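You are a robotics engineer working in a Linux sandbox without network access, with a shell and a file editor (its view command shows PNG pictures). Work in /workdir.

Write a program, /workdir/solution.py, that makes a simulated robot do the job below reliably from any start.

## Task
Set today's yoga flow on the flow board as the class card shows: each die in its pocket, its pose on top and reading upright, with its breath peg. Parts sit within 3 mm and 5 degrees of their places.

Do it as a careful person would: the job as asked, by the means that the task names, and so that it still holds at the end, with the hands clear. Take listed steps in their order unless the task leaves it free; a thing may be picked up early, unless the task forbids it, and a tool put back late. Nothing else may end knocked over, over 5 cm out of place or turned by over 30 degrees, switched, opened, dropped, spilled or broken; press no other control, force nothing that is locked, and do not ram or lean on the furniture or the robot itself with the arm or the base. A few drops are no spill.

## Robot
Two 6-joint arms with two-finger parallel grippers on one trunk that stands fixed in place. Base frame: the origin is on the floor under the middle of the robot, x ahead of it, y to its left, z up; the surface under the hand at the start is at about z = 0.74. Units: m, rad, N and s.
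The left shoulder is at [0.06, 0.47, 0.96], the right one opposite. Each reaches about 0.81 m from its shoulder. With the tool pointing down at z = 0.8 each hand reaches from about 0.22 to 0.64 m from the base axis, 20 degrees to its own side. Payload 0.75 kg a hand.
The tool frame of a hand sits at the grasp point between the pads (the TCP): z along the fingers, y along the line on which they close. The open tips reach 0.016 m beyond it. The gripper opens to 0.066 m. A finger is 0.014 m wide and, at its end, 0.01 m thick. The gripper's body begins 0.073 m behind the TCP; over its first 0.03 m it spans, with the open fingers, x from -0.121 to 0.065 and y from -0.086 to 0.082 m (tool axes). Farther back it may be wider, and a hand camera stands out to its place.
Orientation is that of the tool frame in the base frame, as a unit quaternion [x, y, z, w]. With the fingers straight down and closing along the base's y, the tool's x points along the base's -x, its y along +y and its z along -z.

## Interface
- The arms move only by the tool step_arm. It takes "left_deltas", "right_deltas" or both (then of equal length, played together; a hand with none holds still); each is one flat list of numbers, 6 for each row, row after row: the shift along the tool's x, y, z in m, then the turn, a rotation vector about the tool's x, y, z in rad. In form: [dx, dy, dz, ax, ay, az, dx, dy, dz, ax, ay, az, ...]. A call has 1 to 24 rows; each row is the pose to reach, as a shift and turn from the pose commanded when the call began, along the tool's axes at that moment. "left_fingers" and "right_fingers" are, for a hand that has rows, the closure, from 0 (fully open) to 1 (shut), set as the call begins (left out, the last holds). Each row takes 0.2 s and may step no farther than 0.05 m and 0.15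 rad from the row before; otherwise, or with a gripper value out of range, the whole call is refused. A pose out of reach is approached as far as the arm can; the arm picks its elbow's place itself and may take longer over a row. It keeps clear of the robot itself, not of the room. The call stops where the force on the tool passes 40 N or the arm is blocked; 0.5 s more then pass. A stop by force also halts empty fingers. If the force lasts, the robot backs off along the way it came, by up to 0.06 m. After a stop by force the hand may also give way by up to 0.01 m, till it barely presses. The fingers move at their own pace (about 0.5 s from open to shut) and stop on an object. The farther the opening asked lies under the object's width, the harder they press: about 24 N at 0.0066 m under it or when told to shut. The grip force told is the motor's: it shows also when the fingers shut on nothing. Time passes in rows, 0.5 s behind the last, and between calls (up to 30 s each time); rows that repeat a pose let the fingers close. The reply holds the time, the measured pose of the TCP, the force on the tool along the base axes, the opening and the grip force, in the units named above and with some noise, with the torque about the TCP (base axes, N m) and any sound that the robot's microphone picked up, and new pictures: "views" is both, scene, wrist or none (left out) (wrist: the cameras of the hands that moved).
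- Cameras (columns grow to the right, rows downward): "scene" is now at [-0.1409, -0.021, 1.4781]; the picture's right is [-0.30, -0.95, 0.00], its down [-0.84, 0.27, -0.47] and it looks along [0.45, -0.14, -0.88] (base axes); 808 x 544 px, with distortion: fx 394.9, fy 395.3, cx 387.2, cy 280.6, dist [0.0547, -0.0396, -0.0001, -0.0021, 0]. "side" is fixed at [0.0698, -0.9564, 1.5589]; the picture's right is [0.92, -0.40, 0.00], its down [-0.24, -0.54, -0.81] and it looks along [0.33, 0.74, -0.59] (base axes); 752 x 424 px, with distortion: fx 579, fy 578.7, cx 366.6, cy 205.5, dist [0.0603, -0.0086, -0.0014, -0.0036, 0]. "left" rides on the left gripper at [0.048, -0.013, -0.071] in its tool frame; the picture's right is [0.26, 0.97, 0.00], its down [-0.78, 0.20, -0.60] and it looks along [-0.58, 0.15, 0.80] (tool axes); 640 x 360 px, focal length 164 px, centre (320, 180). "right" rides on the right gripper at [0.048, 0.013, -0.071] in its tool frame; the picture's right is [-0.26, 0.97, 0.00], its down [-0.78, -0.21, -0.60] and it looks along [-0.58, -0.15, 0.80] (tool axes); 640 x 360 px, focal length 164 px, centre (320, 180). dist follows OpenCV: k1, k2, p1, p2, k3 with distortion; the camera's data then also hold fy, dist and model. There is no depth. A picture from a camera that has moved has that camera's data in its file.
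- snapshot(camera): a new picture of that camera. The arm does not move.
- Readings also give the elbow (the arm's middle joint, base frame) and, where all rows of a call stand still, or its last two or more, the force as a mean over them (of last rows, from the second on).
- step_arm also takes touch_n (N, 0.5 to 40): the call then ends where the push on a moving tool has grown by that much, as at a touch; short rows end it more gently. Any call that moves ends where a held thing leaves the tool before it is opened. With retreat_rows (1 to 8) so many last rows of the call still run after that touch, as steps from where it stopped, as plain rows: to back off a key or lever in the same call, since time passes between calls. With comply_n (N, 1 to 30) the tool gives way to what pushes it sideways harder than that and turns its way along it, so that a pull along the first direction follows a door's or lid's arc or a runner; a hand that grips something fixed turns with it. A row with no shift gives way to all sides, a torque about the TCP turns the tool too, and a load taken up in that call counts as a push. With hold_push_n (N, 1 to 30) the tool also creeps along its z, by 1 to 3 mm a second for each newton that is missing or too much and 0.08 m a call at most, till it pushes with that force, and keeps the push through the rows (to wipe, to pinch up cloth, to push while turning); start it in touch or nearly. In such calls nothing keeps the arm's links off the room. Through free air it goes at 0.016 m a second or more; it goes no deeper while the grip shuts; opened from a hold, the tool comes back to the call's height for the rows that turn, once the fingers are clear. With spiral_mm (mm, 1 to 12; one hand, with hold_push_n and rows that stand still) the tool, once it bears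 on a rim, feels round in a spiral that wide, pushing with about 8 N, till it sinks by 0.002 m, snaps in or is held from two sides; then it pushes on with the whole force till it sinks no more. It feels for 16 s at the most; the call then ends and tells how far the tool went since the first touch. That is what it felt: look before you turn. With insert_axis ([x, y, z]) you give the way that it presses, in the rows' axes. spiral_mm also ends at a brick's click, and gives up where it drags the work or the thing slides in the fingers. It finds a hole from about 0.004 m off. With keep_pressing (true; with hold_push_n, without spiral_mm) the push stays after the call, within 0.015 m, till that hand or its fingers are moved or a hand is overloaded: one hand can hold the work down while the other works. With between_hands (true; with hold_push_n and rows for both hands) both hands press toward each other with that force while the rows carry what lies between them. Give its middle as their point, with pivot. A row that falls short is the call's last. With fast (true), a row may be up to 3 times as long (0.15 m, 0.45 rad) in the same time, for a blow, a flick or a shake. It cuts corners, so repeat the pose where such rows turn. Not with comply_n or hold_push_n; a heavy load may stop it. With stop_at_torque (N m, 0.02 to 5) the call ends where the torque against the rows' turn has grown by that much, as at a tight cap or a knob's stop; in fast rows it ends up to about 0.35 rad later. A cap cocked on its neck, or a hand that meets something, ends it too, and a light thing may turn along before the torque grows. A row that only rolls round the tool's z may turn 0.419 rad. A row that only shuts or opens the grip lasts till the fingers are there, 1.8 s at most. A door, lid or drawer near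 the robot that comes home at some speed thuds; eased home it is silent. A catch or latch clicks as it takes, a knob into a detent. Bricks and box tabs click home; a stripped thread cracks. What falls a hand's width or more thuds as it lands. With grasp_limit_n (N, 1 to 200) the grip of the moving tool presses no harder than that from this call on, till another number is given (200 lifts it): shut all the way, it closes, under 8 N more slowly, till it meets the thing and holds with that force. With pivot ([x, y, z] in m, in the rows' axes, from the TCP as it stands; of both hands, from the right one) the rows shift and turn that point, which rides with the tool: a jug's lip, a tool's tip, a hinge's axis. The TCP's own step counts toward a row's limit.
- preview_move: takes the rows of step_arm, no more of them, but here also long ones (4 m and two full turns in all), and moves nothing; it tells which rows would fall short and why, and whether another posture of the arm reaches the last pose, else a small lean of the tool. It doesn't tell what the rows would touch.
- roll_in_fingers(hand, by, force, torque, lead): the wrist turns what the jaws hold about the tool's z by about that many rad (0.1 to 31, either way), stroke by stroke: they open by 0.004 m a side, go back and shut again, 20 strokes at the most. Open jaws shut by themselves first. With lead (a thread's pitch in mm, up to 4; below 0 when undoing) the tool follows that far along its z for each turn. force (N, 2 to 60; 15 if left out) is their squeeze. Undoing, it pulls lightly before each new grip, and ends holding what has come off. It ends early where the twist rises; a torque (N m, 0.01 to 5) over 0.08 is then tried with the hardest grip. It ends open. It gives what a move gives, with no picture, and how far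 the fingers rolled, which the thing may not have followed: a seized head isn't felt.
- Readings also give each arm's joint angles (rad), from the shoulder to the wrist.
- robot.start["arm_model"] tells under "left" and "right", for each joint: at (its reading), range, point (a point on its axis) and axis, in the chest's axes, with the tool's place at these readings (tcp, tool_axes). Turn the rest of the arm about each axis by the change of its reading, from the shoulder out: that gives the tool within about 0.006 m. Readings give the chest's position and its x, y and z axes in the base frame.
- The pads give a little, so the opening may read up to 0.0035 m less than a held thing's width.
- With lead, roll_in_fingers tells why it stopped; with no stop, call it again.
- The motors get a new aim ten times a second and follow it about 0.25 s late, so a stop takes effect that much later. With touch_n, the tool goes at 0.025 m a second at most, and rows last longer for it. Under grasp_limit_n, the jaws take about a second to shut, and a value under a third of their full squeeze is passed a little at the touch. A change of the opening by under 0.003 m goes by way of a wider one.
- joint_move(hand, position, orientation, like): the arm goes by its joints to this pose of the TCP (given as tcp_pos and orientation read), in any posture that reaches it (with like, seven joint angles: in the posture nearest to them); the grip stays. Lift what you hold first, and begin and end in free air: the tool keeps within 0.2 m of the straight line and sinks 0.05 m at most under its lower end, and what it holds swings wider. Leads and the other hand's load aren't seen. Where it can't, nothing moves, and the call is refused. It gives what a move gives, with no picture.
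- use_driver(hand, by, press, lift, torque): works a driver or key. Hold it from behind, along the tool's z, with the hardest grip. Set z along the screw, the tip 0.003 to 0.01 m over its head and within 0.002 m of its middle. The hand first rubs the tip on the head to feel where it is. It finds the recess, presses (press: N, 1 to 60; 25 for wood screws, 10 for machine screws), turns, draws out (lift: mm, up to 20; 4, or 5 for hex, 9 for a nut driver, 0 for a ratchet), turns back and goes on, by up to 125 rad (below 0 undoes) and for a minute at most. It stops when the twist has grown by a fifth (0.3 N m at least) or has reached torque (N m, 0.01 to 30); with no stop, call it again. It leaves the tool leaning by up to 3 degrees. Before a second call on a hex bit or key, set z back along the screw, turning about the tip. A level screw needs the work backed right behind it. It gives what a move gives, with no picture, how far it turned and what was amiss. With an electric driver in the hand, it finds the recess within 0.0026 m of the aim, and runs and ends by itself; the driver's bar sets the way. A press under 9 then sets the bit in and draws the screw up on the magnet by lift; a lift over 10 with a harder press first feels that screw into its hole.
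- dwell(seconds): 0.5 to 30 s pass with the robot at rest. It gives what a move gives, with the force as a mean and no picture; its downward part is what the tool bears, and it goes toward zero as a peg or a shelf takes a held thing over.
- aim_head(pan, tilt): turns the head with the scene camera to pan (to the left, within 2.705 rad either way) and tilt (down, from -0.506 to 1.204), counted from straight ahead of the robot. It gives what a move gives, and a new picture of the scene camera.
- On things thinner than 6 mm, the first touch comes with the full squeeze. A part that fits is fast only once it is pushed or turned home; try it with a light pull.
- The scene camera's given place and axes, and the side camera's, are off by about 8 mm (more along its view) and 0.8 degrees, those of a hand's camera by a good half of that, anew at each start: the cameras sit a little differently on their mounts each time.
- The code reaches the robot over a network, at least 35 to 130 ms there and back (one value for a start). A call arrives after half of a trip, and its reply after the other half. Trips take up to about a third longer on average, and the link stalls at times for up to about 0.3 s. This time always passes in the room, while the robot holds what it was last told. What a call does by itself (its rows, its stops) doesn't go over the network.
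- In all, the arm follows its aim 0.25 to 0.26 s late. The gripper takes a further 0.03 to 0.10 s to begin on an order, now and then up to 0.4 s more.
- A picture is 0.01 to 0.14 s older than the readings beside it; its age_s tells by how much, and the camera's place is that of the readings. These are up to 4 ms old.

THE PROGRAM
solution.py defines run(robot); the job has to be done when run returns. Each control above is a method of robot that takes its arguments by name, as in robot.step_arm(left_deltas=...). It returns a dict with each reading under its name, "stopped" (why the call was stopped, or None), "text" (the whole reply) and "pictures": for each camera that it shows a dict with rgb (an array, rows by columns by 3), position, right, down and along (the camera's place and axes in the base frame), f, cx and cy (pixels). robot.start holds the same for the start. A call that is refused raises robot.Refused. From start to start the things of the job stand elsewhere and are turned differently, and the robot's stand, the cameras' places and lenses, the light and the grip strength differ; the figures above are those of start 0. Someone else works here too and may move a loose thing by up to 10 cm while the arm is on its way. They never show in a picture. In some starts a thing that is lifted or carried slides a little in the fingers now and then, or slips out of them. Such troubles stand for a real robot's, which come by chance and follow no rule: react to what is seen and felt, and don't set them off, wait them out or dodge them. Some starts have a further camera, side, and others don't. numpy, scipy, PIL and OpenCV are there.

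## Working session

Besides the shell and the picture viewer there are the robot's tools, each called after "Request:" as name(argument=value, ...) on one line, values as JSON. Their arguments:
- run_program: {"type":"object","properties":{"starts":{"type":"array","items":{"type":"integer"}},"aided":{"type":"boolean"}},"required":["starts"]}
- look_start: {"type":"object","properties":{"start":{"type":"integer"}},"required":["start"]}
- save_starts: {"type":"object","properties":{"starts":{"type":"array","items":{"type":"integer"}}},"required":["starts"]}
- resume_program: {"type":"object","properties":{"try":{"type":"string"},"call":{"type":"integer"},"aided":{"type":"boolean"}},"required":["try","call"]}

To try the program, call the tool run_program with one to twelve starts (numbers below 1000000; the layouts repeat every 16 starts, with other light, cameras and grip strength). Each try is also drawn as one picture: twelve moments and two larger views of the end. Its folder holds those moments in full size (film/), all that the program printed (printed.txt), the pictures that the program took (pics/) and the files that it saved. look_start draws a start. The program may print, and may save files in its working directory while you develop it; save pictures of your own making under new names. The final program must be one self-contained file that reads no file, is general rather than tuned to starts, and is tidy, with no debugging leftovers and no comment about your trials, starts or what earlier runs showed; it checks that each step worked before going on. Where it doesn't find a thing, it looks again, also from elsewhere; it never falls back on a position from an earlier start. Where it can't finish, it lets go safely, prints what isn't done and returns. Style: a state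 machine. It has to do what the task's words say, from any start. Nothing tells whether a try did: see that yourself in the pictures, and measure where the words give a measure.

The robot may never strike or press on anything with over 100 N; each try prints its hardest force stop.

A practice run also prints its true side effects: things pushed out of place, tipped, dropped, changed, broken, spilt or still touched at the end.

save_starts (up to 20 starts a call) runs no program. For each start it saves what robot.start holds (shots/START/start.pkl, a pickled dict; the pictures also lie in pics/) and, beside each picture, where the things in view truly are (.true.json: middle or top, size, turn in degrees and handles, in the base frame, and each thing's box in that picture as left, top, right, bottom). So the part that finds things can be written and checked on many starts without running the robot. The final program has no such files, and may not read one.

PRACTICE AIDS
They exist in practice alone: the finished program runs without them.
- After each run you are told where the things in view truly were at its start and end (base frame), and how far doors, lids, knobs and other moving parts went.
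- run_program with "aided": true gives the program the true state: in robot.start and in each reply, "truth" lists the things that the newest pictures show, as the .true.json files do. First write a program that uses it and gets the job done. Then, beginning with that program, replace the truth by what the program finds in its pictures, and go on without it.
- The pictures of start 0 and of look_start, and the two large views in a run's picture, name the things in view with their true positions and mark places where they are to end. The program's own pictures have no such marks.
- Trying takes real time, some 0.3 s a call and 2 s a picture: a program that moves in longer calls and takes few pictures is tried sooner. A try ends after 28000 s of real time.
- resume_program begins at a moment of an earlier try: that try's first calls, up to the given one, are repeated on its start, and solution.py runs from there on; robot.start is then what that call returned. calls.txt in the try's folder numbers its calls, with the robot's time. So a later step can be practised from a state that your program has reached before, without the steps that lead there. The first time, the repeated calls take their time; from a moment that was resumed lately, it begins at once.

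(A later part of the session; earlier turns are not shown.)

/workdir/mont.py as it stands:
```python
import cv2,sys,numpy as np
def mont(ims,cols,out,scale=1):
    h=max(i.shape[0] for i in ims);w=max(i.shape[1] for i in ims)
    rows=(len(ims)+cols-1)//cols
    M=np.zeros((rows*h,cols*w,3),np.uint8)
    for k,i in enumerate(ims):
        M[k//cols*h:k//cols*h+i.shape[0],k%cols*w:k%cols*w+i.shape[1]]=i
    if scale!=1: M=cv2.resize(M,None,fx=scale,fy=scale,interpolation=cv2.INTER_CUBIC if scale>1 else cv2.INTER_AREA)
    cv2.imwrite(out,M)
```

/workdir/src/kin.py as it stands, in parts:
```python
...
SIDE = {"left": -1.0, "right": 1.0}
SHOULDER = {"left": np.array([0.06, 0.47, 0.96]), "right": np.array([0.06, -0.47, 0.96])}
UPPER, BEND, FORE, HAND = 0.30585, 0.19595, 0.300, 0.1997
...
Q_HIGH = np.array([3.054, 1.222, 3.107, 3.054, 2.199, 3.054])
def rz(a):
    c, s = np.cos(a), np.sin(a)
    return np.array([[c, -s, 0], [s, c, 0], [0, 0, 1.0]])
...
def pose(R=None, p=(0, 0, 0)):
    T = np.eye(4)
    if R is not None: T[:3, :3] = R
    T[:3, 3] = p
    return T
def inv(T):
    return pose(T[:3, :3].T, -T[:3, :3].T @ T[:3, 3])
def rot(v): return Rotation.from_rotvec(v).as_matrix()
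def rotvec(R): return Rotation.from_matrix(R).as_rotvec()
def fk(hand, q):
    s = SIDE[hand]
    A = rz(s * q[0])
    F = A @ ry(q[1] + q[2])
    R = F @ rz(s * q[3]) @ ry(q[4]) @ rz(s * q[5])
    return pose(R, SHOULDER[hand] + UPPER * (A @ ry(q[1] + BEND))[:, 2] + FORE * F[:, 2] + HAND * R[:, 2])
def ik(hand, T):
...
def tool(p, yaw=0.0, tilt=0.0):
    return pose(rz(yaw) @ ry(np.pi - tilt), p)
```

```bash
cd /workdir; ls runs/003_start0 runs/003_start0/pics; grep -v "pos \[" runs/003_start0/printed.txt | head -120 | cut -c1-160; head -8 runs/003_start0/calls.txt | cut -c1-200; python3 -c "
from mont import *
import glob
f=sorted(glob.glob('runs/003_start0/pics/*left.png')); print(f)
mont([cv2.imread(i) for i in f[-10:-1]],3,'v/a.png')"
```

```text
runs/003_start0:
calls.txt
film
film.png
log.pkl
pics
printed.txt
solution.py

runs/003_start0/pics:
000_left.json
000_left.png
000_right.json
000_right.png
000_scene.json
000_scene.png
000_side.json
000_side.png
003_scene.json
003_scene.png
004_left.json
004_left.png
005_left.json
005_left.png
006_left.json
006_left.png
008_left.json
008_left.png
009_left.json
009_left.png
010_left.json
010_left.png
012_left.json
012_left.png
013_left.json
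013_left.png
014_left.json
014_left.png
059_left.json
059_left.png
jm park t 1.8 err mm [ 0.7  1.3 -2.9] deg [-0.2  0.7 -0. ] F [2.5, 1.2, 1.2] w 0.0659 None
jm park t 3.6 err mm [-0.4 -1.5 -3.3] deg [0.1 0.9 0. ] F [1.3, -0.9, -0.5] w 0.0663 None
t: 3.6
left_tcp_pos: [0.2796, 0.4185, 1.0467]
left_orientation: [0.0, 1.0, 0.001, -0.008]
left_force: [1.3, -0.9, -0.5]
left_moment: [-0.01, 0.04, 0.06]
left_width: 0.0663
left_gripper_force: 0.0
left_joint angles: [0.229, -0.429, 0.0, 2.039, 0.002, 1.55, 0.229]
left_elbow: [-0.0093, 0.4833, 1.2572]
right_tcp_pos: [0.2805, -0.4188, 1.0466]
right_orientation: [0.0, 1.0, -0.002, -0.006]
right_force: [1.6, 0.8, -0.1]
right_moment: [-0.03, 0.0, -0.02]
right_width: 0.0659
right_gripper_force: 0.0
right_joint angles: [0.229, -0.429, 0.0, 2.039, -0.002, 1.546, 0.229]
right_elbow: [-0.0094, -0.4849, 1.2589]
chest position: [0.0001, -0.0, 0.9601]
chest axes: [[1.0, 0.0, 0.0], [0.0, 1.0, 0.0], [0.0, 0.0, 1.0]]
head pan, tilt: [-0.307, 1.08]
t: 4.9
left_tcp_pos: [0.2798, 0.4189, 1.0465]
left_orientation: [0.0, 1.0, 0.001, -0.008]
left_force: [0.8, -0.4, 1.9]
left_moment: [0.03, 0.05, 0.04]
left_width: 0.0663
left_gripper_force: 0.0
left_joint angles: [0.227, -0.429, 0.0, 2.039, 0.002, 1.548, 0.227]
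left_elbow: [-0.0093, 0.4833, 1.2572]
right_tcp_pos: [0.2802, -0.4189, 1.0465]
right_orientation: [0.0, 1.0, -0.003, -0.006]
right_force: [0.6, 0.7, 1.4]
right_moment: [0.0, 0.06, -0.05]
right_width: 0.0659
right_gripper_force: 0.0
right_joint angles: [0.229, -0.429, 0.0, 2.039, -0.002, 1.546, 0.229]
right_elbow: [-0.0094, -0.4849, 1.2589]
chest position: [0.0001, -0.0, 0.9601]
chest axes: [[1.0, 0.0, 0.0], [0.0, 1.0, 0.0], [0.0, 0.0, 1.0]]
head pan, tilt: [0.098, 0.901]
real 2.94313383102417
[ 6.05544664e-01  4.58031935e-01  1.39323809e+00 -7.25427685e-17
  1.29032263e+00  6.05544664e-01]
mv v0 t 8.1 err mm [-3.1  3.  -8.9] deg [ 0.6  1.  -0.1] F [-2.5, 2.2, -0.5] w 0.0663 None
real 4.567633628845215
[ 6.28796286e-01  7.32949867e-01  9.15983072e-01 -7.22507037e-17
  1.49265971e+00  6.28796286e-01]
mv v1 t 9.7 err mm [ -1.4   2.6 -11.1] deg [0.7 1.1 0. ] F [-4.5, 2.6, -0.9] w 0.0663 None
real 5.610390663146973
[ 5.21434440e-01  7.92297284e-01  1.07818029e+00 -6.38483320e-17
  1.27111508e+00  5.21434440e-01]
mv v2 t 11.5 err mm [-2.8 -1.4 -5.7] deg [0.3 0.7 0.2] F [-0.7, 0.7, 1.0] w 0.0663 None
real 6.8079445362091064
[ 6.12152497e-01  9.66519664e-01  8.11575235e-01 -7.19115215e-17
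  1.36349775e+00  6.12152497e-01]
mv v3 t 13.1 err mm [ -3.6   3.  -10.6] deg [ 0.7  1.3 -0.3] F [-4.8, 3.0, 0.0] w 0.0663 None
real 7.919456958770752
[ 0.67353708  0.78053553  1.1075595  -0.06480415  0.90906135  0.18087507]
mv v4 t 15.1 err mm [ -5.    6.  -24.7] deg [1.6 2.1 0.4] F [1.0, -0.8, -1.2] w 0.0663 None
real 9.306696653366089
[ 0.84799444  0.89369393  1.08341926 -0.73281429  0.80468109  1.27301765]
mv v5 t 17.0 err mm [ -3.3   4.5 -12.7] deg [ 1.2  1.2 -0. ] F [-2.5, 3.3, 0.1] w 0.0663 None
real 10.690310955047607
[ 0.65874944  0.6034886   1.70602333 -1.24487183  0.47449946  1.70851372]
mv v6 t 19.0 err mm [ -5.1   2.3 -18.9] deg [ 1.3  1.7 -0.2] F [3.1, -1.8, -2.0] w 0.0663 None
real 11.92534327507019
[ 5.21434440e-01  8.05214970e-01  1.08867863e+00 -1.29146897e-16
  1.24769905e+00  1.56863199e+00]
mv v7 t 22.0 err mm [ -5.4   2.2 -10.1] deg [ 0.9  0.9 -0.4] F [-4.0, 2.5, 0.9] w 0.0663 None
real 13.562191724777222
[ 5.21434440e-01  8.05214970e-01  1.08867863e+00  6.48155178e-17
  1.24769905e+00 -5.25763111e-01]
mv v8 t 26.0 err mm [ -5.5   0.8 -10.1] deg [0.6 1.2 0.1] F [-1.5, 0.6, 0.9] w 0.0663 None
real 16.168516397476196
mv a t 28.8 err mm [ -1.9   4.5 -11.9] deg [ 0.7  1.  -0. ] F [1.7, -1.0, 0.8] w 0.0663 None
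mv small0 1 t 29.6 err mm [ -3.    4.8 -12.1] deg [ 0.8  1.  -0. ] F [-1.3, 1.1, 0.5] w 0.0663 None
mv small0 1 t 30.3 err mm [ -4.    4.8 -12.1] deg [ 0.8  1.  -0. ] F [-1.1, 1.2, 0.5] w 0.0663 None
mv small0 1 t 31.1 err mm [ -5.4   5.  -12.3] deg [0.9 1.3 0.1] F [-2.3, 2.9, -0.3] w 0.0663 None
mv small0 1 t 31.8 err mm [ -5.1   3.9 -10.6] deg [0.8 1.1 0.1] F [-2.9, 2.0, 0.9] w 0.0663 None
mv small0 1 t 32.6 err mm [ -4.9   2.5 -10.5] deg [0.7 1.1 0.1] F [-3.3, 1.8, 0.8] w 0.0663 None
mv small0 1 t 33.4 err mm [ -5.8   2.5 -10.5] deg [ 0.7  1.1 -0. ] F [-2.2, 2.6, 0.9] w 0.0663 None
mv small0 -1 t 34.1 err mm [ -4.7   2.5 -10.5] deg [ 0.7  1.1 -0. ] F [-1.0, 1.0, 1.2] w 0.0663 None
mv small0 -1 t 34.9 err mm [ -3.6   2.4 -10.5] deg [0.7 0.9 0.1] F [0.0, 0.3, -0.2] w 0.0663 None
mv small0 -1 t 35.7 err mm [ -2.4   2.5 -10.5] deg [ 0.7  0.9 -0. ] F [1.1, -0.4, 0.0] w 0.0663 None
mv small0 -1 t 36.4 err mm [ -1.6   2.7 -10.9] deg [0.8 0.9 0.1] F [0.4, -1.7, 1.2] w 0.0663 None
mv small0 -1 t 37.2 err mm [ -2.1   4.3 -13.2] deg [0.9 1.2 0. ] F [1.3, -0.8, -0.2] w 0.0663 None
mv small0 -1 t 38.0 err mm [ -1.6   4.8 -14. ] deg [1.  1.3 0.2] F [2.4, -2.0, -0.4] w 0.0663 None
mv small1 1 t 38.8 err mm [ -2.8   4.5 -15.8] deg [1.1 1.4 0.2] F [2.1, -1.6, 0.2] w 0.0663 None
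mv small1 1 t 39.5 err mm [ -2.9   3.6 -15.9] deg [1.1 1.4 0.2] F [1.3, -1.8, -0.1] w 0.0663 None
mv small1 1 t 40.3 err mm [ -3.4   3.1 -17. ] deg [1.2 1.5 0.1] F [1.3, -0.7, -0.8] w 0.0663 None
mv small1 1 t 41.0 err mm [ -4.5   2.7 -18.2] deg [ 1.2  1.6 -0. ] F [2.9, -2.1, -0.3] w 0.0663 None
mv small1 1 t 41.8 err mm [ -5.1   2.5 -19.4] deg [ 1.3  1.8 -0. ] F [2.5, -2.4, -1.3] w 0.0663 None
mv small1 1 t 42.6 err mm [ -6.3   1.9 -20.5] deg [ 1.3  1.8 -0.1] F [3.2, -3.3, -0.6] w 0.0663 None
mv small1 -1 t 43.3 err mm [ -6.3   3.1 -20.6] deg [ 1.4  1.8 -0.2] F [2.4, -2.1, -1.2] w 0.0663 None
mv small1 -1 t 44.1 err mm [ -6.4   4.2 -20.5] deg [ 1.4  1.8 -0.2] F [1.7, -0.6, -1.2] w 0.0663 None
mv small1 -1 t 44.9 err mm [ -6.3   5.2 -20.3] deg [ 1.4  1.8 -0.2] F [0.4, -0.1, -0.9] w 0.0663 None
mv small1 -1 t 45.6 err mm [ -6.4   6.7 -20.1] deg [ 1.4  1.9 -0.1] F [-0.4, 0.7, -0.1] w 0.0663 None
mv small1 -1 t 46.4 err mm [ -6.    7.4 -19.3] deg [ 1.4  1.8 -0.1] F [-0.5, 1.3, -0.8] w 0.0663 None
mv small1 -1 t 47.2 err mm [ -4.6   7.4 -17.3] deg [1.4 1.6 0.1] F [-0.9, 2.6, 0.0] w 0.0663 None
mv small2 1 t 47.9 err mm [ -4.5   7.3 -18.2] deg [1.4 1.6 0.1] F [-1.5, 0.9, -1.1] w 0.0663 None
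mv small2 1 t 48.8 err mm [ -4.9   7.7 -19.2] deg [1.5 1.8 0.3] F [0.7, 0.1, -1.0] w 0.0663 None
mv small2 1 t 49.5 err mm [ -4.8   7.5 -20. ] deg [1.4 1.8 0.1] F [-0.8, -0.3, -0.9] w 0.0663 None
mv small2 1 t 50.3 err mm [ -5.1   7.6 -21. ] deg [1.5 1.8 0.3] F [-1.4, 0.1, -1.0] w 0.0663 None
mv small2 1 t 51.1 err mm [ -5.1   8.  -21.2] deg [1.5 1.9 0.5] F [-0.8, 0.6, -1.5] w 0.0663 None
mv small2 1 t 51.8 err mm [ -5.3   8.1 -22.1] deg [1.4 2.  0.4] F [-1.5, 0.9, -1.9] w 0.0663 None
mv small2 -1 t 52.6 err mm [ -5.    7.5 -20.5] deg [1.4 1.9 0.4] F [-1.0, 0.4, -1.0] w 0.0663 None
mv small2 -1 t 53.4 err mm [ -4.9   7.3 -19.3] deg [1.4 1.9 0.4] F [0.0, 0.3, -0.5] w 0.0663 None
mv small2 -1 t 54.1 err mm [ -4.8   7.1 -18.1] deg [1.4 1.8 0.4] F [-0.6, 1.3, -0.4] w 0.0663 None
mv small2 -1 t 54.9 err mm [ -4.2   6.7 -17. ] deg [1.3 1.8 0.4] F [0.7, -0.7, -0.3] w 0.0663 None
mv small2 -1 t 55.7 err mm [ -3.8   6.4 -15.7] deg [1.2 1.6 0.2] F [1.0, -0.2, 0.9] w 0.0663 None
mv small2 -1 t 56.4 err mm [ -3.7   5.8 -14.4] deg [1.2 1.5 0.1] F [0.7, 0.6, -0.2] w 0.0663 None
real 36.09497833251953
{'stopped': None, 'text': 'left hand would fall short: row 2 (row 2: joint 2 at its end (1 is at the shoulder); short by 0.131 m and 0.0 rad; no clear posture r
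taken dict_keys(['stopped', 'text', 'taken', 'pictures'])
1 1.8 s joint_move
2 3.6 s joint_move
3 4.9 s aim_head
4 8.1 s step_arm
5 9.7 s step_arm
6 11.5 s step_arm
7 13.1 s step_arm
8 15.1 s step_arm
['runs/003_start0/pics/000_left.png', 'runs/003_start0/pics/004_left.png', 'runs/003_start0/pics/005_left.png', 'runs/003_start0/pics/006_left.png', 'runs/003_start0/pics/008_left.png', 'runs/003_start0/pics/009_left.png', 'runs/003_start0/pics/010_left.png', 'runs/003_start0/pics/012_left.png', 'runs/003_start0/pics/013_left.png', 'runs/003_start0/pics/014_left.png', 'runs/003_start0/pics/059_left.png']
```

View /workdir/v/a.png

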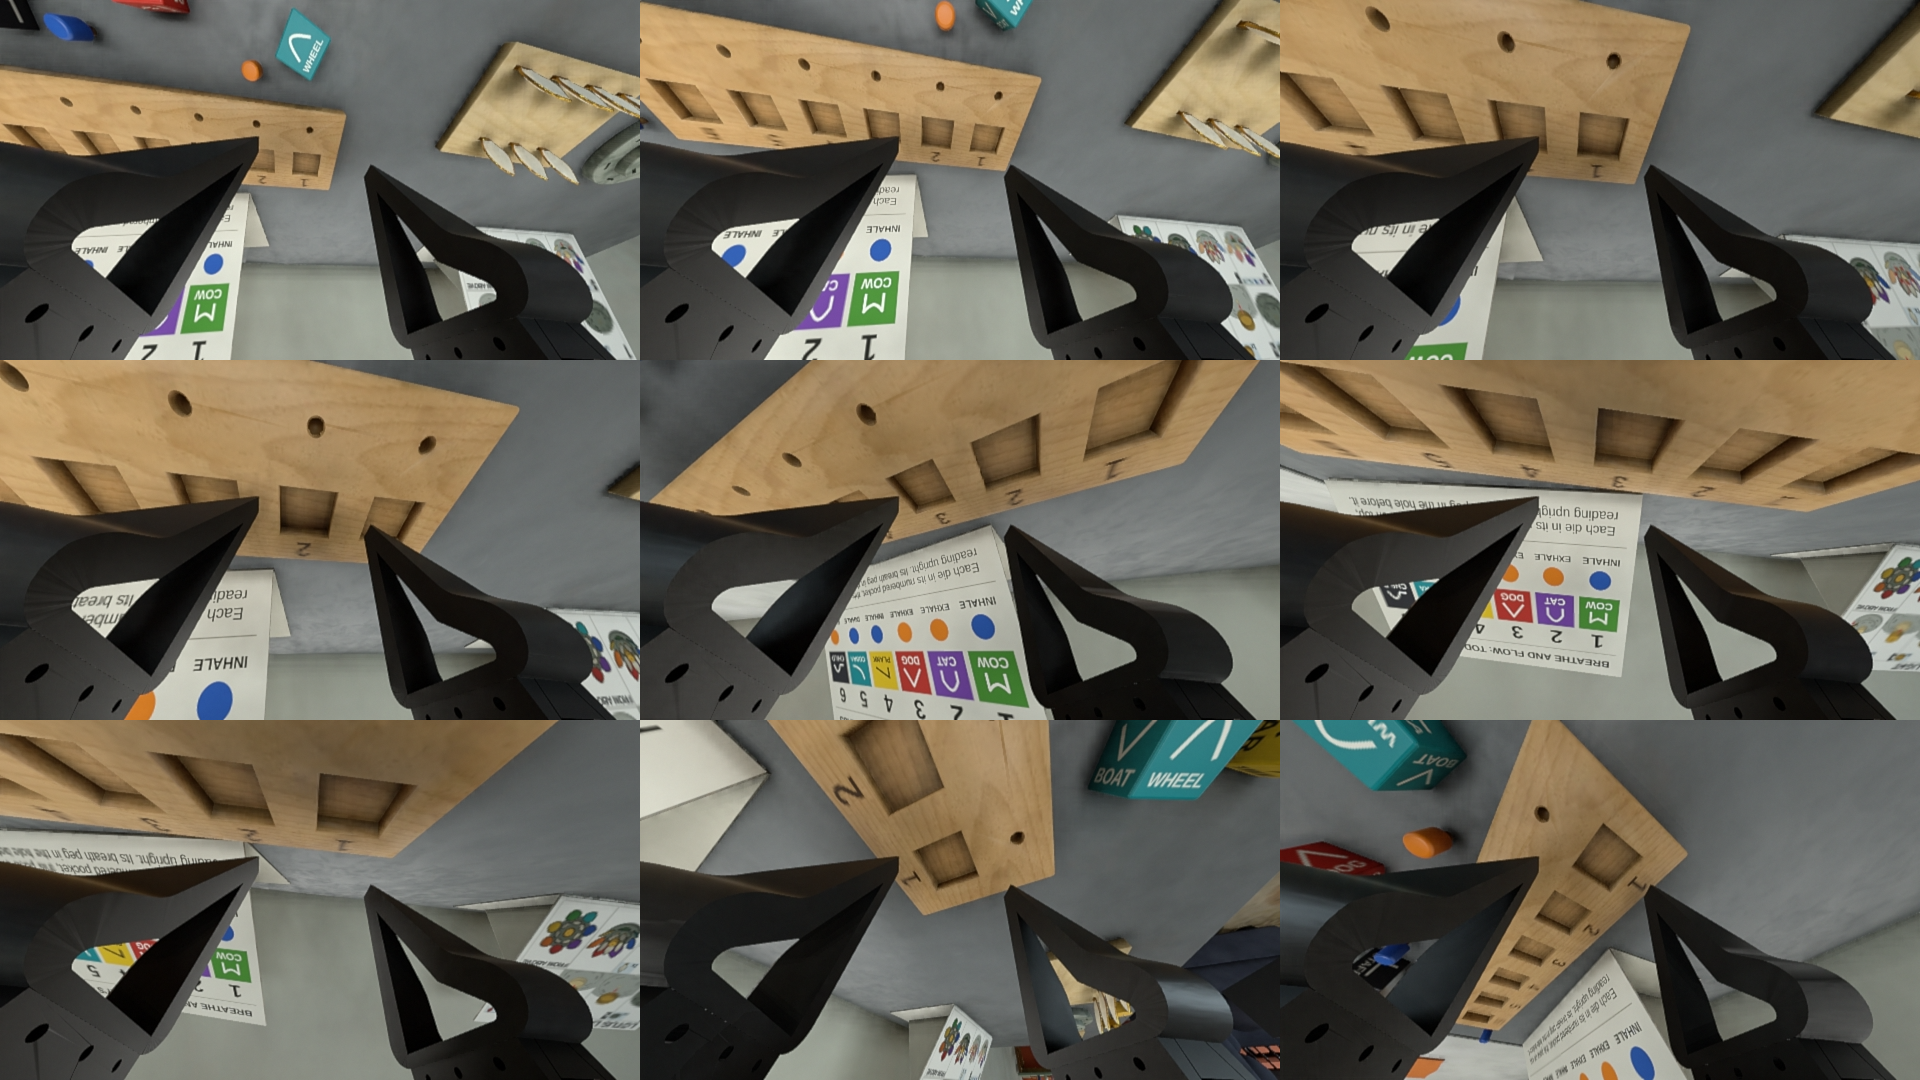

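```bash
cd /workdir; cat > t2.py <<'E'
import sys; sys.path.insert(0,'src')
from kin import *
import pickle
np.set_printoptions(precision=1,suppress=True,linewidth=200,sign=' ')
L=pickle.load(open('runs/003_start0/log.pkl','rb'))
def rd(r,h): return pose(Rotation.from_quat(r[h+'_orientation']).as_matrix(), r[h+'_tcp_pos'])
pq=None
for tag,c,r in L[1:-1]:
    q=np.delete(r['left_joint angles'],2); qc=ik('left',c['left']); qi=ik('left',rd(r,'left'))
    if pq is not None: print(f'{tag:10s}','cmd-q',(qc-q)*1e3,'dq',(q-pq)*1e3,'fk-read',(fk('left',q)[:3,3]-r['left_tcp_pos'])*1e3)
    pq=q
E
python3 t2.py
```

```text
head       cmd-q [ -3.5 -12.4  -3.6  -2.   -0.5  -3.5] dq [-2.  0.  0.  0. -2. -2.] fk-read [ 0.2 -0.1 -0.3]
v0         cmd-q [  1.5 -10.  -13.8  -2.    2.3   6.5] dq [ 377.  897. -632.    0. -260.  372.] fk-read [ 0.1 -0.5  0.3]
v1         cmd-q [  3.8 -16.1  -7.   -2.   -1.3   5.8] dq [  21.  281. -484.    0.  206.   24.] fk-read [ 0.3  0.3  0.3]
v2         cmd-q [ -3.6 -10.7  -0.8  -2.   -2.9  -5.6] dq [-100.   54.  156.    0. -220.  -96.] fk-read [-0.2  0.5 -0.3]
v3         cmd-q [  1.2 -16.5  -5.4  -2.   -3.5   8.2] dq [  86.  180. -262.    0.   93.   77.] fk-read [ 0.  -0.2 -0.4]
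v4         cmd-q [  3.5 -34.5  -9.4   0.2  -1.9  -4.1] dq [  59. -168.  300.  -67. -456. -419.] fk-read [ 0.6  0.3  0.6]
v5         cmd-q [  2.  -12.3 -10.6  -6.8  -3.3   9. ] dq [ 176.   91.  -23. -661. -103. 1079.] fk-read [ 0.2  0.3  0.5]
v6         cmd-q [ -1.3 -33.5  -1.   -7.9  -0.5  10.5] dq [-186. -269.  613. -511. -333.  434.] fk-read [ 0.3  0.4 -0.3]
v7         cmd-q [ -3.6  -9.8 -16.3   3.    3.7   2.6] dq [-135.  178. -602. 1234.  769. -132.] fk-read [-0.  -0.6  0.2]
v8         cmd-q [ -2.6 -11.8 -12.3  -2.    1.7  -3.8] dq [   -1.     2.    -4.     5.     2. -2088.] fk-read [ 0.4  0.1  0.3]
a          cmd-q [  5.1 -16.5  -5.7  -6.5   1.4  10.2] dq [ 199. -112.  314. -531. -537. 1592.] fk-read [-0.  -0.   0.3]
small0 1   cmd-q [  3.8 -14.2 -10.   -2.8   1.5   5. ] dq [ 0.  0.  0. -2.  1.  2.] fk-read [ 0.2 -0.   0.6]
small0 1   cmd-q [  2.4 -14.  -14.4  -1.1   2.7   1.9] dq [ 0.  2.  0.  0.  0.  0.] fk-read [-0.   0.2 -0.5]
small0 1   cmd-q [  1.1 -11.7 -17.7  -3.4   1.9  -1.2] dq [ 0.  0. -1.  4.  2.  0.] fk-read [ 0.  -0.1 -0.3]
small0 1   cmd-q [ -0.2  -9.4 -16.1  -3.7   1.2  -0.4] dq [ 0.  0. -6.  2.  2. -4.] fk-read [-0.1 -0.1 -0.3]
small0 1   cmd-q [ -1.5 -10.1 -10.5  -2.9  -0.6  -0.5] dq [  0.   3. -10.   1.   3.  -3.] fk-read [ 0.5 -0.2  1. ]
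small0 1   cmd-q [ -2.9  -7.8 -14.9  -3.2   0.6  -1.6] dq [ 0.  0.  0.  2.  0. -2.] fk-read [ 0.2 -0.3  0.9]
small0 -1  cmd-q [ -1.5 -12.1 -10.5  -4.9  -0.6   1.5] dq [ 0.  2.  0.  0.  0.  0.] fk-read [-0.1 -0.1 -0.2]
small0 -1  cmd-q [ -0.2 -14.4  -6.1  -4.7  -1.8   4.6] dq [ 0.  0.  0. -2.  0.  0.] fk-read [-0.   0.1 -0.1]
small0 -1  cmd-q [  1.1 -16.7  -1.7  -5.4  -2.1   7.8] dq [ 0.  0.  0. -1. -1.  0.] fk-read [-0.1 -0.1 -0. ]
small0 -1  cmd-q [  2.4 -19.    0.6  -7.1  -3.3   8.9] dq [ 0.  0.  2.  0.  0.  2.] fk-read [-0.4  0.2 -0.3]
small0 -1  cmd-q [  3.8 -21.2  -3.   -4.8  -0.5   9. ] dq [ 0.  0.  8. -4. -4.  3.] fk-read [-0.1 -0.2 -0.2]
small0 -1  cmd-q [  5.1 -23.5  -0.7  -4.5  -1.6   7.2] dq [ 0.  0.  2. -2.  0.  5.] fk-read [ 0.1 -0.1  0.1]
small1 1   cmd-q [  3.6 -25.5  -3.9  -5.   -1.9   6.9] dq [ 0.  0.  7.  0. -2.  0.] fk-read [-0.3  0.4 -0.3]
small1 1   cmd-q [  2.1 -27.5  -0.1  -5.5  -3.1   6.6] dq [ 0.  0.  0.  0. -1.  0.] fk-read [-0.1  0.1 -0.2]
small1 1   cmd-q [  0.6 -29.5  -0.3  -6.1  -5.3   6.3] dq [ 0.  0.  4.  0.  0.  0.] fk-read [-0.6  0.5 -0.4]
small1 1   cmd-q [ -0.9 -29.5   0.5  -6.6  -3.5   6. ] dq [ 0. -2.  3.  0. -4.  0.] fk-read [ 0.3 -0.3  1.2]
small1 1   cmd-q [ -2.5 -31.4  -0.7  -7.1  -3.8   5.6] dq [ 0.  0.  5.  0. -2.  0.] fk-read [-0.2 -0.4  0.8]
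small1 1   cmd-q [ -4.  -33.4  -3.   -6.7  -3.    5.3] dq [ 0.  0.  6. -1. -3.  0.] fk-read [-0.2  0.1  0.2]
small1 -1  cmd-q [ -2.5 -31.4  -6.7  -6.1  -0.8   5.6] dq [ 0.  0.  0.  0.  0.  0.] fk-read [-0.2 -0.1  0.3]
small1 -1  cmd-q [ -0.9 -29.5 -11.5  -5.6   1.5   6. ] dq [ 0.  0.  1.  0.  0.  0.] fk-read [-0.3  0.  -0.1]
small1 -1  cmd-q [  0.6 -27.5 -14.3  -5.1   3.7   6.3] dq [ 0.  0. -1.  0.  0.  0.] fk-read [-0.2 -0.2 -0. ]
small1 -1  cmd-q [  2.1 -25.5 -18.1  -4.5   2.9   6.6] dq [ 0.  0.  0.  0.  3.  0.] fk-read [-0.3 -0.2 -0.3]
small1 -1  cmd-q [  3.6 -22.5 -19.9  -4.    3.1   6.9] dq [ 0. -1. -2.  0.  2.  0.] fk-read [-0.3 -0.1 -0. ]
small1 -1  cmd-q [  5.1 -20.5 -16.7  -3.5   0.4   7.2] dq [ 0.  0. -7.  0.  5.  0.] fk-read [-0.3  0.3  0. ]
small2 1   cmd-q [  5.1 -22.3 -15.2  -2.1   2.3   5.4] dq [ 0.  0. -2.  0.  0.  0.] fk-read [ 0.1 -0.1  0.6]
small2 1   cmd-q [  5.1 -24.  -15.7  -1.8   0.3   3.6] dq [ 0.  0.  0.  1.  4.  0.] fk-read [ 0.1  0.2  0.4]
small2 1   cmd-q [  5.1 -25.7 -16.3  -0.5   2.2   1.9] dq [ 0.  0.  0.  0.  0.  0.] fk-read [-0.   0.4  0.2]
small2 1   cmd-q [  5.1 -27.5 -16.8  -1.2   2.2   0.1] dq [ 0.  0.  0.  2.  2.  0.] fk-read [-0.1  0.5 -0. ]
small2 1   cmd-q [  5.1 -29.2 -15.4  -1.8   1.1  -1.6] dq [ 0.  0. -2.  2.  3.  0.] fk-read [-0.1  0.1 -0.4]
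small2 1   cmd-q [  5.1 -30.9 -14.9  -2.5   1.1  -2.4] dq [ 0.  0. -1.  2.  2. -1.] fk-read [ 0.  -0.  -0.4]
small2 -1  cmd-q [  5.1 -29.2 -12.4  -3.8  -0.9   1.4] dq [ 0.  0. -2.  0.  0. -2.] fk-read [ 0.2  0.1 -0.4]
small2 -1  cmd-q [  4.1 -27.5 -11.8  -5.2  -2.8   3.1] dq [ 1.  0.  0.  0.  0.  0.] fk-read [-0.2 -0.1 -0.6]
small2 -1  cmd-q [  4.1 -25.7 -11.3  -6.5  -4.8   4.9] dq [ 0.  0.  0.  0.  0.  0.] fk-read [-0.3  0.1 -0.8]
small2 -1  cmd-q [  4.1 -24.  -10.7  -7.8  -2.7   6.6] dq [ 0.  0.  0.  0. -4.  0.] fk-read [-0.6 -0.2 -0.7]
small2 -1  cmd-q [  4.1 -22.3 -10.2  -7.1  -3.7   8.4] dq [ 0.  0.  0. -2. -1.  0.] fk-read [-0.7 -0.  -0.8]
small2 -1  cmd-q [  4.1 -20.5  -9.7  -6.5  -3.6  10.2] dq [ 0.  0.  0. -2. -2.  0.] fk-read [-0.4  0.4 -0.9]
```

```bash
cd /workdir; python3 -c "
from mont import *
a=cv2.imread('runs/003_start0/pics/008_left.png')[0:210,0:560]
b=cv2.imread('runs/003_start0/pics/005_left.png')[0:180,0:560]
mont([a,b],1,'v/a.png',3)"
```

```text
(no output)
```

View /workdir/v/a.png

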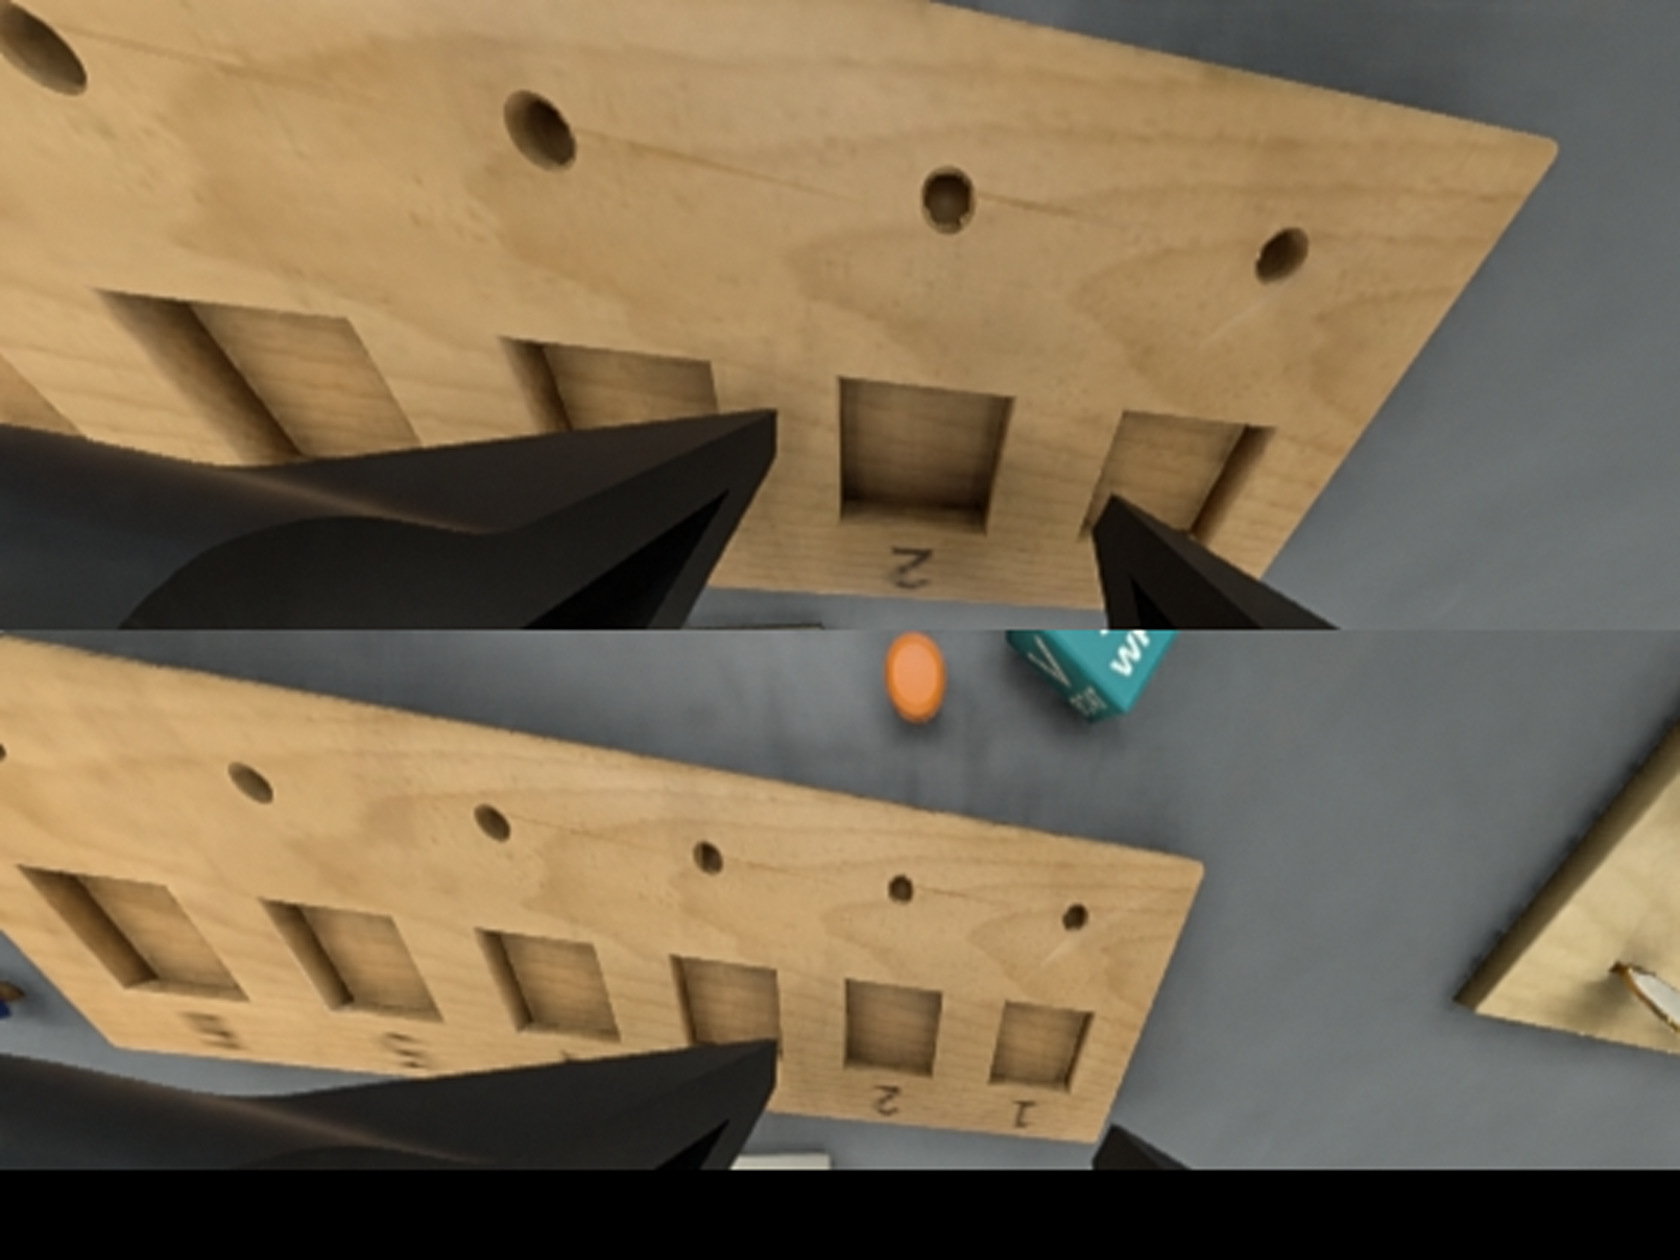

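```bash
cd /workdir; cat > t3.py <<'E'
import sys; sys.path.insert(0,'src')
from kin import *
import pickle,cv2
from scipy.optimize import least_squares
from scipy.ndimage import map_coordinates
np.set_printoptions(precision=2,suppress=True,linewidth=200,sign=' ')
L=pickle.load(open('runs/003_start0/log.pkl','rb'))
P=[r['pictures']['left'] for t,c,r in L if 'left' in r['pictures']]
def camT(p): return pose(np.c_[p['right'],p['down'],p['along']],p['position'])
def proj(T,X,f=163.5,c=(319.5,179.5)):
    Y=X@T[:3,:3].T+T[:3,3]; return Y[:,:2]/Y[:,2:]*f+c
B=pose(rz(np.radians(-88)),[0.526,0.035,0.766])
z=lambda pts:(np.array(pts,float)-[0,630]+0.5)/3-0.5
uv=z([(1205,862),(1098,1145),(113,1047),(1075,917),(901,889),(708,858),(492,822),(251,783),(1005,1002),(1093,1011),(1072,1091),(988,1083),(846,980),(942,991),(932,1076),(845,1067),(18,866),(165,885),(248,1000),(127,986)])
def mod(g):
    pit,hv,pv,hs=g
    X=[(-.215,-.065),(-.215,.065),(.215,.065)]+[((k-2.5)*pit,hv) for k in range(5)]
    for k in (0,1,5):
        u=(k-2.5)*pit; X+=[(u+hs,pv-hs),(u-hs,pv-hs),(u-hs,pv+hs),(u+hs,pv+hs)]
    return np.c_[np.array(X),np.zeros(len(X))]
T0=inv(camT(P[1]))@B
d=lambda x:pose(rot(x[3:6]),x[:3])
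s=least_squares(lambda x:(proj(d(x)@T0,mod(x[6:]))-uv).ravel(),np.r_[np.zeros(6),.068,-.04,.01,.022])
print(s.x*1e3,np.abs(s.fun).max())
E0=d(s.x[:6])
# edge refinement
def edges(g):
    pit,hv,pv,hs,hr,hl,hw=g[:7]; X=[];N=[];K=[]
    for k in range(6):
        u=(k-2.5)*pit
        for n in [(1,0),(-1,0),(0,1),(0,-1)]:
            for t in np.linspace(-.85,.85,9):
                X.append((u+hs*(n[0]-t*n[1]),pv+hs*(n[1]+t*n[0])));N.append(n);K.append(0)
        for a in np.arange(12)*np.pi/6:
            X.append((u+hr*np.cos(a),hv+hr*np.sin(a)));N.append((np.cos(a),np.sin(a)));K.append(1)
    for sg in (1,-1):
        for t in np.linspace(-.97,.97,50): X.append((t*hl,sg*hw));N.append((0,-sg));K.append(2)
        for t in np.linspace(-.9,.9,16): X.append((sg*hl,t*hw));N.append((-sg,0));K.append(2)
    Z=np.zeros((len(X),1))
    return np.c_[np.array(X),Z],np.c_[np.array(N),Z],np.array(K)
g=np.r_[s.x[6:],.005,.215,.065,163.5,319.5,179.5]
Ts=[E0@inv(camT(p))@B for p in P]
def search(p,T,g,R):
    X,N,K=edges(g); im=cv2.GaussianBlur(p['rgb'][...,0].astype(np.float32),(0,0),.7)
    a=proj(T,X,g[7],g[8:]); t=proj(T,X+1e-4*np.c_[-N[:,1],N[:,0],N[:,2]],g[7],g[8:])-a; n=np.c_[t[:,1],-t[:,0]]; n/=np.linalg.norm(n,axis=1)[:,None]
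    n*=np.sign(((proj(T,X+1e-4*N,g[7],g[8:])-a)*n).sum(1))[:,None]
    o=np.arange(-R,R+.01,.25); q=a[:,None]+o[None,:,None]*n[:,None]
    v=map_coordinates(im,[q[...,1],q[...,0]],order=1); gr=v[:,4:]-v[:,:-4]; i=gr.argmax(1)
    ok=(gr.max(1)>4)&(i>0)&(i<gr.shape[1]-1)&(v.min(1)>45)&((X@T[:3,:3].T+T[:3,3])[:,2]>.02)
    i=np.clip(i,1,gr.shape[1]-2); r=np.arange(len(i)); A,Bq,C=gr[r,i-1],gr[r,i],gr[r,i+1]
    off=o[2:-2][i]+.25*.5*(A-C)/np.minimum(A-2*Bq+C,-1e-6)
    return np.where(ok)[0],(a+off[:,None]*n)[ok],n[ok]
for it,R in enumerate([12,9,7,5,4,3,3,2.5,2.5]):
    M=[search(p,T,g,R) for p,T in zip(P,Ts)]
    free=[] if it<4 else [1,2,3,4,5,6] if it<6 else [1,2,3,4,5,6,8,9]
    def res(x):
        gg=g.copy(); gg[free]+=x[6*len(P):]; X=edges(gg)[0]
        return np.concatenate([((proj(d(x[6*k:6*k+6])@Ts[k],X[m[0]],gg[7],gg[8:])-m[1])*m[2]).sum(1) for k,m in enumerate(M)])
    s=least_squares(res,np.zeros(6*len(P)+len(free)),loss='cauchy',f_scale=R/6,x_scale='jac',max_nfev=15)
    g[free]+=s.x[6*len(P):]; Ts=[d(s.x[6*k:6*k+6])@Ts[k] for k in range(len(P))]
    print(R,g[:7]*1e3,g[7:],np.median(np.abs(s.fun)),[len(m[0]) for m in M])
ims=[]
for p,T in zip(P,Ts):
    C=B@inv(T); C0=camT(p); print('cam true-read mm',(C[:3,3]-C0[:3,3])*1e3,'deg',np.degrees(rotvec(C[:3,:3]@C0[:3,:3].T)), 'tcp',((C@inv(C0)@np.r_[C0[:3,3]+C0[:3,:3]@[0,.005,.086],1])[:3]-(C0[:3,3]+C0[:3,:3]@[0,.005,.086]))*1e3)
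pickle.dump((P,Ts,g),open('v/b.pkl','wb'))
E
python3 t3.py
```

```text
[ -2.76   5.77  -1.85  52.48  11.81 -78.99  68.31 -39.77  16.31  20.16] 1.2035736778022965
12 [ 68.31 -39.77  16.31  20.16   5.   215.    65.  ] [ 163.5  319.5  179.5] 0.46577237290636564 [237, 340, 156, 152, 150, 162, 72, 102, 257, 148]
9 [ 68.31 -39.77  16.31  20.16   5.   215.    65.  ] [ 163.5  319.5  179.5] 0.3586828010205415 [244, 350, 174, 162, 184, 185, 92, 99, 261, 188]
7 [ 68.31 -39.77  16.31  20.16   5.   215.    65.  ] [ 163.5  319.5  179.5] 0.33079454864163843 [248, 355, 180, 165, 191, 225, 90, 100, 301, 217]
5 [ 68.31 -39.77  16.31  20.16   5.   215.    65.  ] [ 163.5  319.5  179.5] 0.33139465889574515 [254, 357, 188, 176, 205, 232, 88, 104, 297, 225]
4 [ 68.31 -40.36  15.78  20.42   4.82 215.71  65.29] [ 163.5  319.5  179.5] 0.26198078953424414 [255, 358, 189, 180, 206, 234, 88, 108, 298, 225]
3 [ 68.31 -40.23  15.83  20.45   4.86 215.7   65.21] [ 163.5  319.5  179.5] 0.2515979609220553 [256, 359, 189, 177, 203, 233, 84, 111, 303, 218]
3 [ 68.31 -40.1   15.78  20.46   4.84 215.68  65.13] [ 163.5   319.74  180.2 ] 0.24363711299726493 [256, 360, 189, 179, 202, 232, 80, 111, 302, 220]
2.5 [ 68.31 -39.94  15.85  20.48   4.79 215.69  65.09] [ 163.5   319.9   180.27] 0.23634515794190208 [256, 361, 189, 174, 202, 230, 83, 109, 296, 224]
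2.5 [ 68.31 -39.96  15.85  20.48   4.8  215.69  65.09] [ 163.5   319.77  180.29] 0.2324644831222623 [256, 361, 186, 172, 202, 229, 83, 109, 294, 222]
cam true-read mm [-5.94  3.61 -4.29] deg [ 2.96 -2.98 -4.77] tcp [-1.38  2.43 -0.72]
cam true-read mm [-7.6   1.39 -4.5 ] deg [ 3.14 -3.35 -4.07] tcp [-2.74  1.08 -0.5 ]
cam true-read mm [-6.36  2.57 -3.8 ] deg [ 3.3  -2.89 -4.73] tcp [-1.92  1.78 -0.22]
cam true-read mm [-6.37  1.54 -4.81] deg [ 3.18 -2.95 -4.43] tcp [-1.89  0.95 -1.2 ]
cam true-read mm [-3.03  1.99 -4.22] deg [ 3.38 -3.8  -4.76] tcp [-2.01 -1.08 -1.06]
cam true-read mm [-5.55 -1.19 -3.42] deg [ 3.86 -3.18 -4.75] tcp [-3.77 -7.15  2.02]
cam true-read mm [ -0.93   3.77 -13.39] deg [ 4.12 -5.26 -5.53] tcp [ 0.69 -3.97 -4.83]
cam true-read mm [-9.81 -2.66 -3.56] deg [ 2.97 -2.24 -4.99] tcp [-2.5  -0.86 -0.02]
cam true-read mm [ 1.66  1.57 -0.3 ] deg [ 3.02 -2.62 -4.74] tcp [ 1.57  2.01 -0.6 ]
cam true-read mm [-4.95 -0.02 -3.16] deg [ 3.76 -2.71 -5.17] tcp [-2.42 -5.25  1.43]
```

```bash
cd /workdir; cat > t4.py <<'E'
import sys; sys.path.insert(0,'src')
from kin import *
from mont import *
import pickle
P,Ts,g=pickle.load(open('v/b.pkl','rb'))
ims=[]
for k,pk in [(3,1),(2,0),(5,2),(7,1)]:
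    u=(pk-2.5)*g[0]+(np.arange(400)-200)*.00015; v=-.05+np.arange(660)*.00015
    U,V=np.meshgrid(u,v[::-1]); X=np.stack([U,V,0*U],-1); Y=X@Ts[k][:3,:3].T+Ts[k][:3,3]; q=(Y[...,:2]/Y[...,2:]*g[7]+g[8:]).astype(np.float32)
    im=cv2.remap(P[k]['rgb'][...,::-1].copy(),q[...,0],q[...,1],cv2.INTER_CUBIC)
    for h in (.020,.022):
      for sx in (-1,1):
        for sy in (-1,1):
            cv2.circle(im,(int(200+sx*h/.00015),int(659-(g[2]+sy*h+.05)/.00015)),2,(255,0,0),-1)
    ims.append(im)
mont(ims,4,'v/a.png')
E
python3 t4.py
```

```text
(no output)
```

View /workdir/v/a.png

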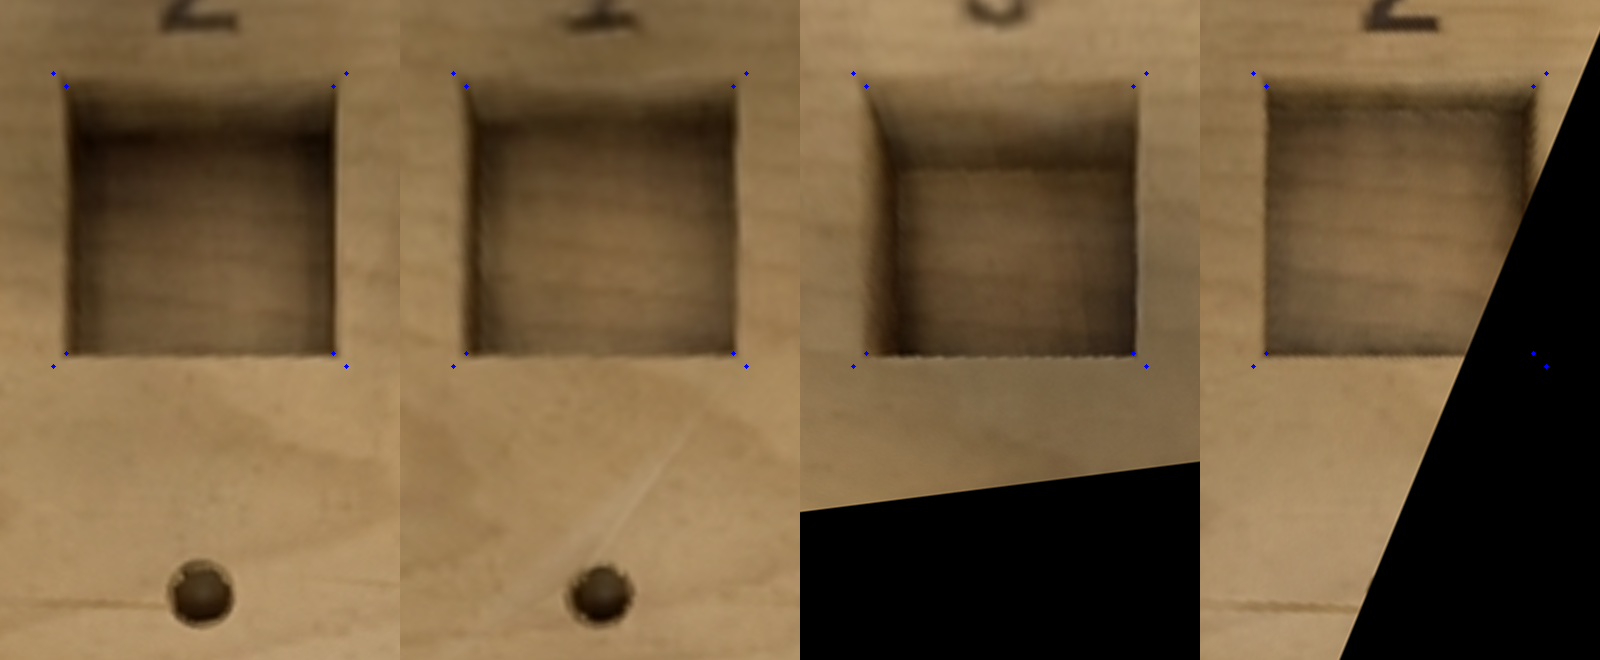

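```bash
cd /workdir; cat > t5.py <<'E'
import sys; sys.path.insert(0,'src')
from kin import *
import json
def margin(h,T):
    w=T[:3,3]-HAND*T[:3,2]-SHOULDER[h]; r=np.hypot(w[0],w[1])
    a=Q_HIGH[1]+BEND-0.01; ez=UPPER*np.cos(a)
    rmax=UPPER*np.sin(a)+np.sqrt(max(FORE**2-(w[2]-ez)**2,0)) if w[2]<ez*2 else np.sqrt((UPPER+FORE)**2-w[2]**2)
    return rmax-r
for s in range(16):
    b=json.load(open(f'shots/{s}/pics/000_scene.true.json'))['things'][0]
    B=pose(rz(np.radians(b['yaw'])),b['centre'][:2]+[.766]); out=[];o2=[]
    for k in range(6):
        c=(B@[(k-2.5)*.068,.0158,.010,1])[:3]; best=[]
        for tilt in range(0,61,5):
            m=max((margin(h,tool(c+[0,0,.010]-.010*np.array([np.cos(y),np.sin(y),0])*min(1,tilt/30),y,np.radians(tilt))),h,j) for h in SIDE for j,y in enumerate(np.radians(b['yaw']+np.arange(4)*90)))
            best.append((m[0],tilt,m[1]))
        ok=[x for x in best if x[0]>.008]
        out.append(f'{ok[0][2][0]}{ok[0][1]:<2d}     ' if ok else f'!{max(best)[0]*1e3:3.0f}@{max(best)[1]} ')
        c=(B@[(k-2.5)*.068,-.04,.014,1])[:3]; best=[]
        for tilt in range(0,61,5):
            m=max((margin(h,tool(c,np.arctan2(*(c-SHOULDER[h])[1::-1]),np.radians(tilt))),h) for h in SIDE); best.append((m[0],tilt,m[1]))
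        ok=[x for x in best if x[0]>.008]
        o2.append(f'{ok[0][2][0]}{ok[0][1]:<2d} ' if ok else f'!{max(best)[0]*1e3:3.0f}@{max(best)[1]} ')
    print(f'{s:2d}',''.join(out),'|',''.join(o2))
E
python3 t5.py
```

```text
 0 l0      l0      l15     r40     r15     r0       | l0  l0  l0  r15 r0  r0  
 1 l0      l0      l0      l15     l30     !-22@55  | l0  l0  l0  l0  l15 l30 
 2 l0      l15     l30     ! -8@55 r30     r15      | l0  l0  l10 r25 r15 r0  
 3 l0      l5      l20     l35     ! -4@55 r25      | l0  l0  l5  l15 r25 r10 
 4 !  5@55 l25     l10     l0      l0      l0       | !  7@60 l35 l25 l15 l5  l0  
 5 r0      r0      r5      r15     l15     l0       | r0  r10 r15 r30 l25 l10 
 6 l0      l0      l0      l0      l10     l30      | l0  l0  l0  l0  l0  l10 
 7 l0      l0      l10     l25     r35     r10      | l0  l0  l0  l10 r15 r0  
 8 l0      l0      l5      l15     l30     r35      | l0  l0  l0  l0  l15 r15 
 9 l0      l0      l5      l10     l25     l50      | l0  l0  l0  l0  l10 l20 
10 l5      l10     l20     l30     ! -5@60 r30      | l0  l0  l5  l15 r25 r10 
11 l0      l5      l10     l20     l40     r45      | l0  l0  l0  l5  l20 r15 
12 l0      l0      l5      l15     l35     !-16@55  | l0  l0  l0  l0  l15 l30 
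13 l0      l0      l0      l15     l35     !-22@55  | l0  l0  l0  l0  l15 l30 
14 l0      l0      l20     r25     r5      r0       | l0  l0  l5  r5  r0  r0  
15 l0      l5      l15     l25     !  5@60 r45      | l0  l0  l0  l10 l25 r20 
```

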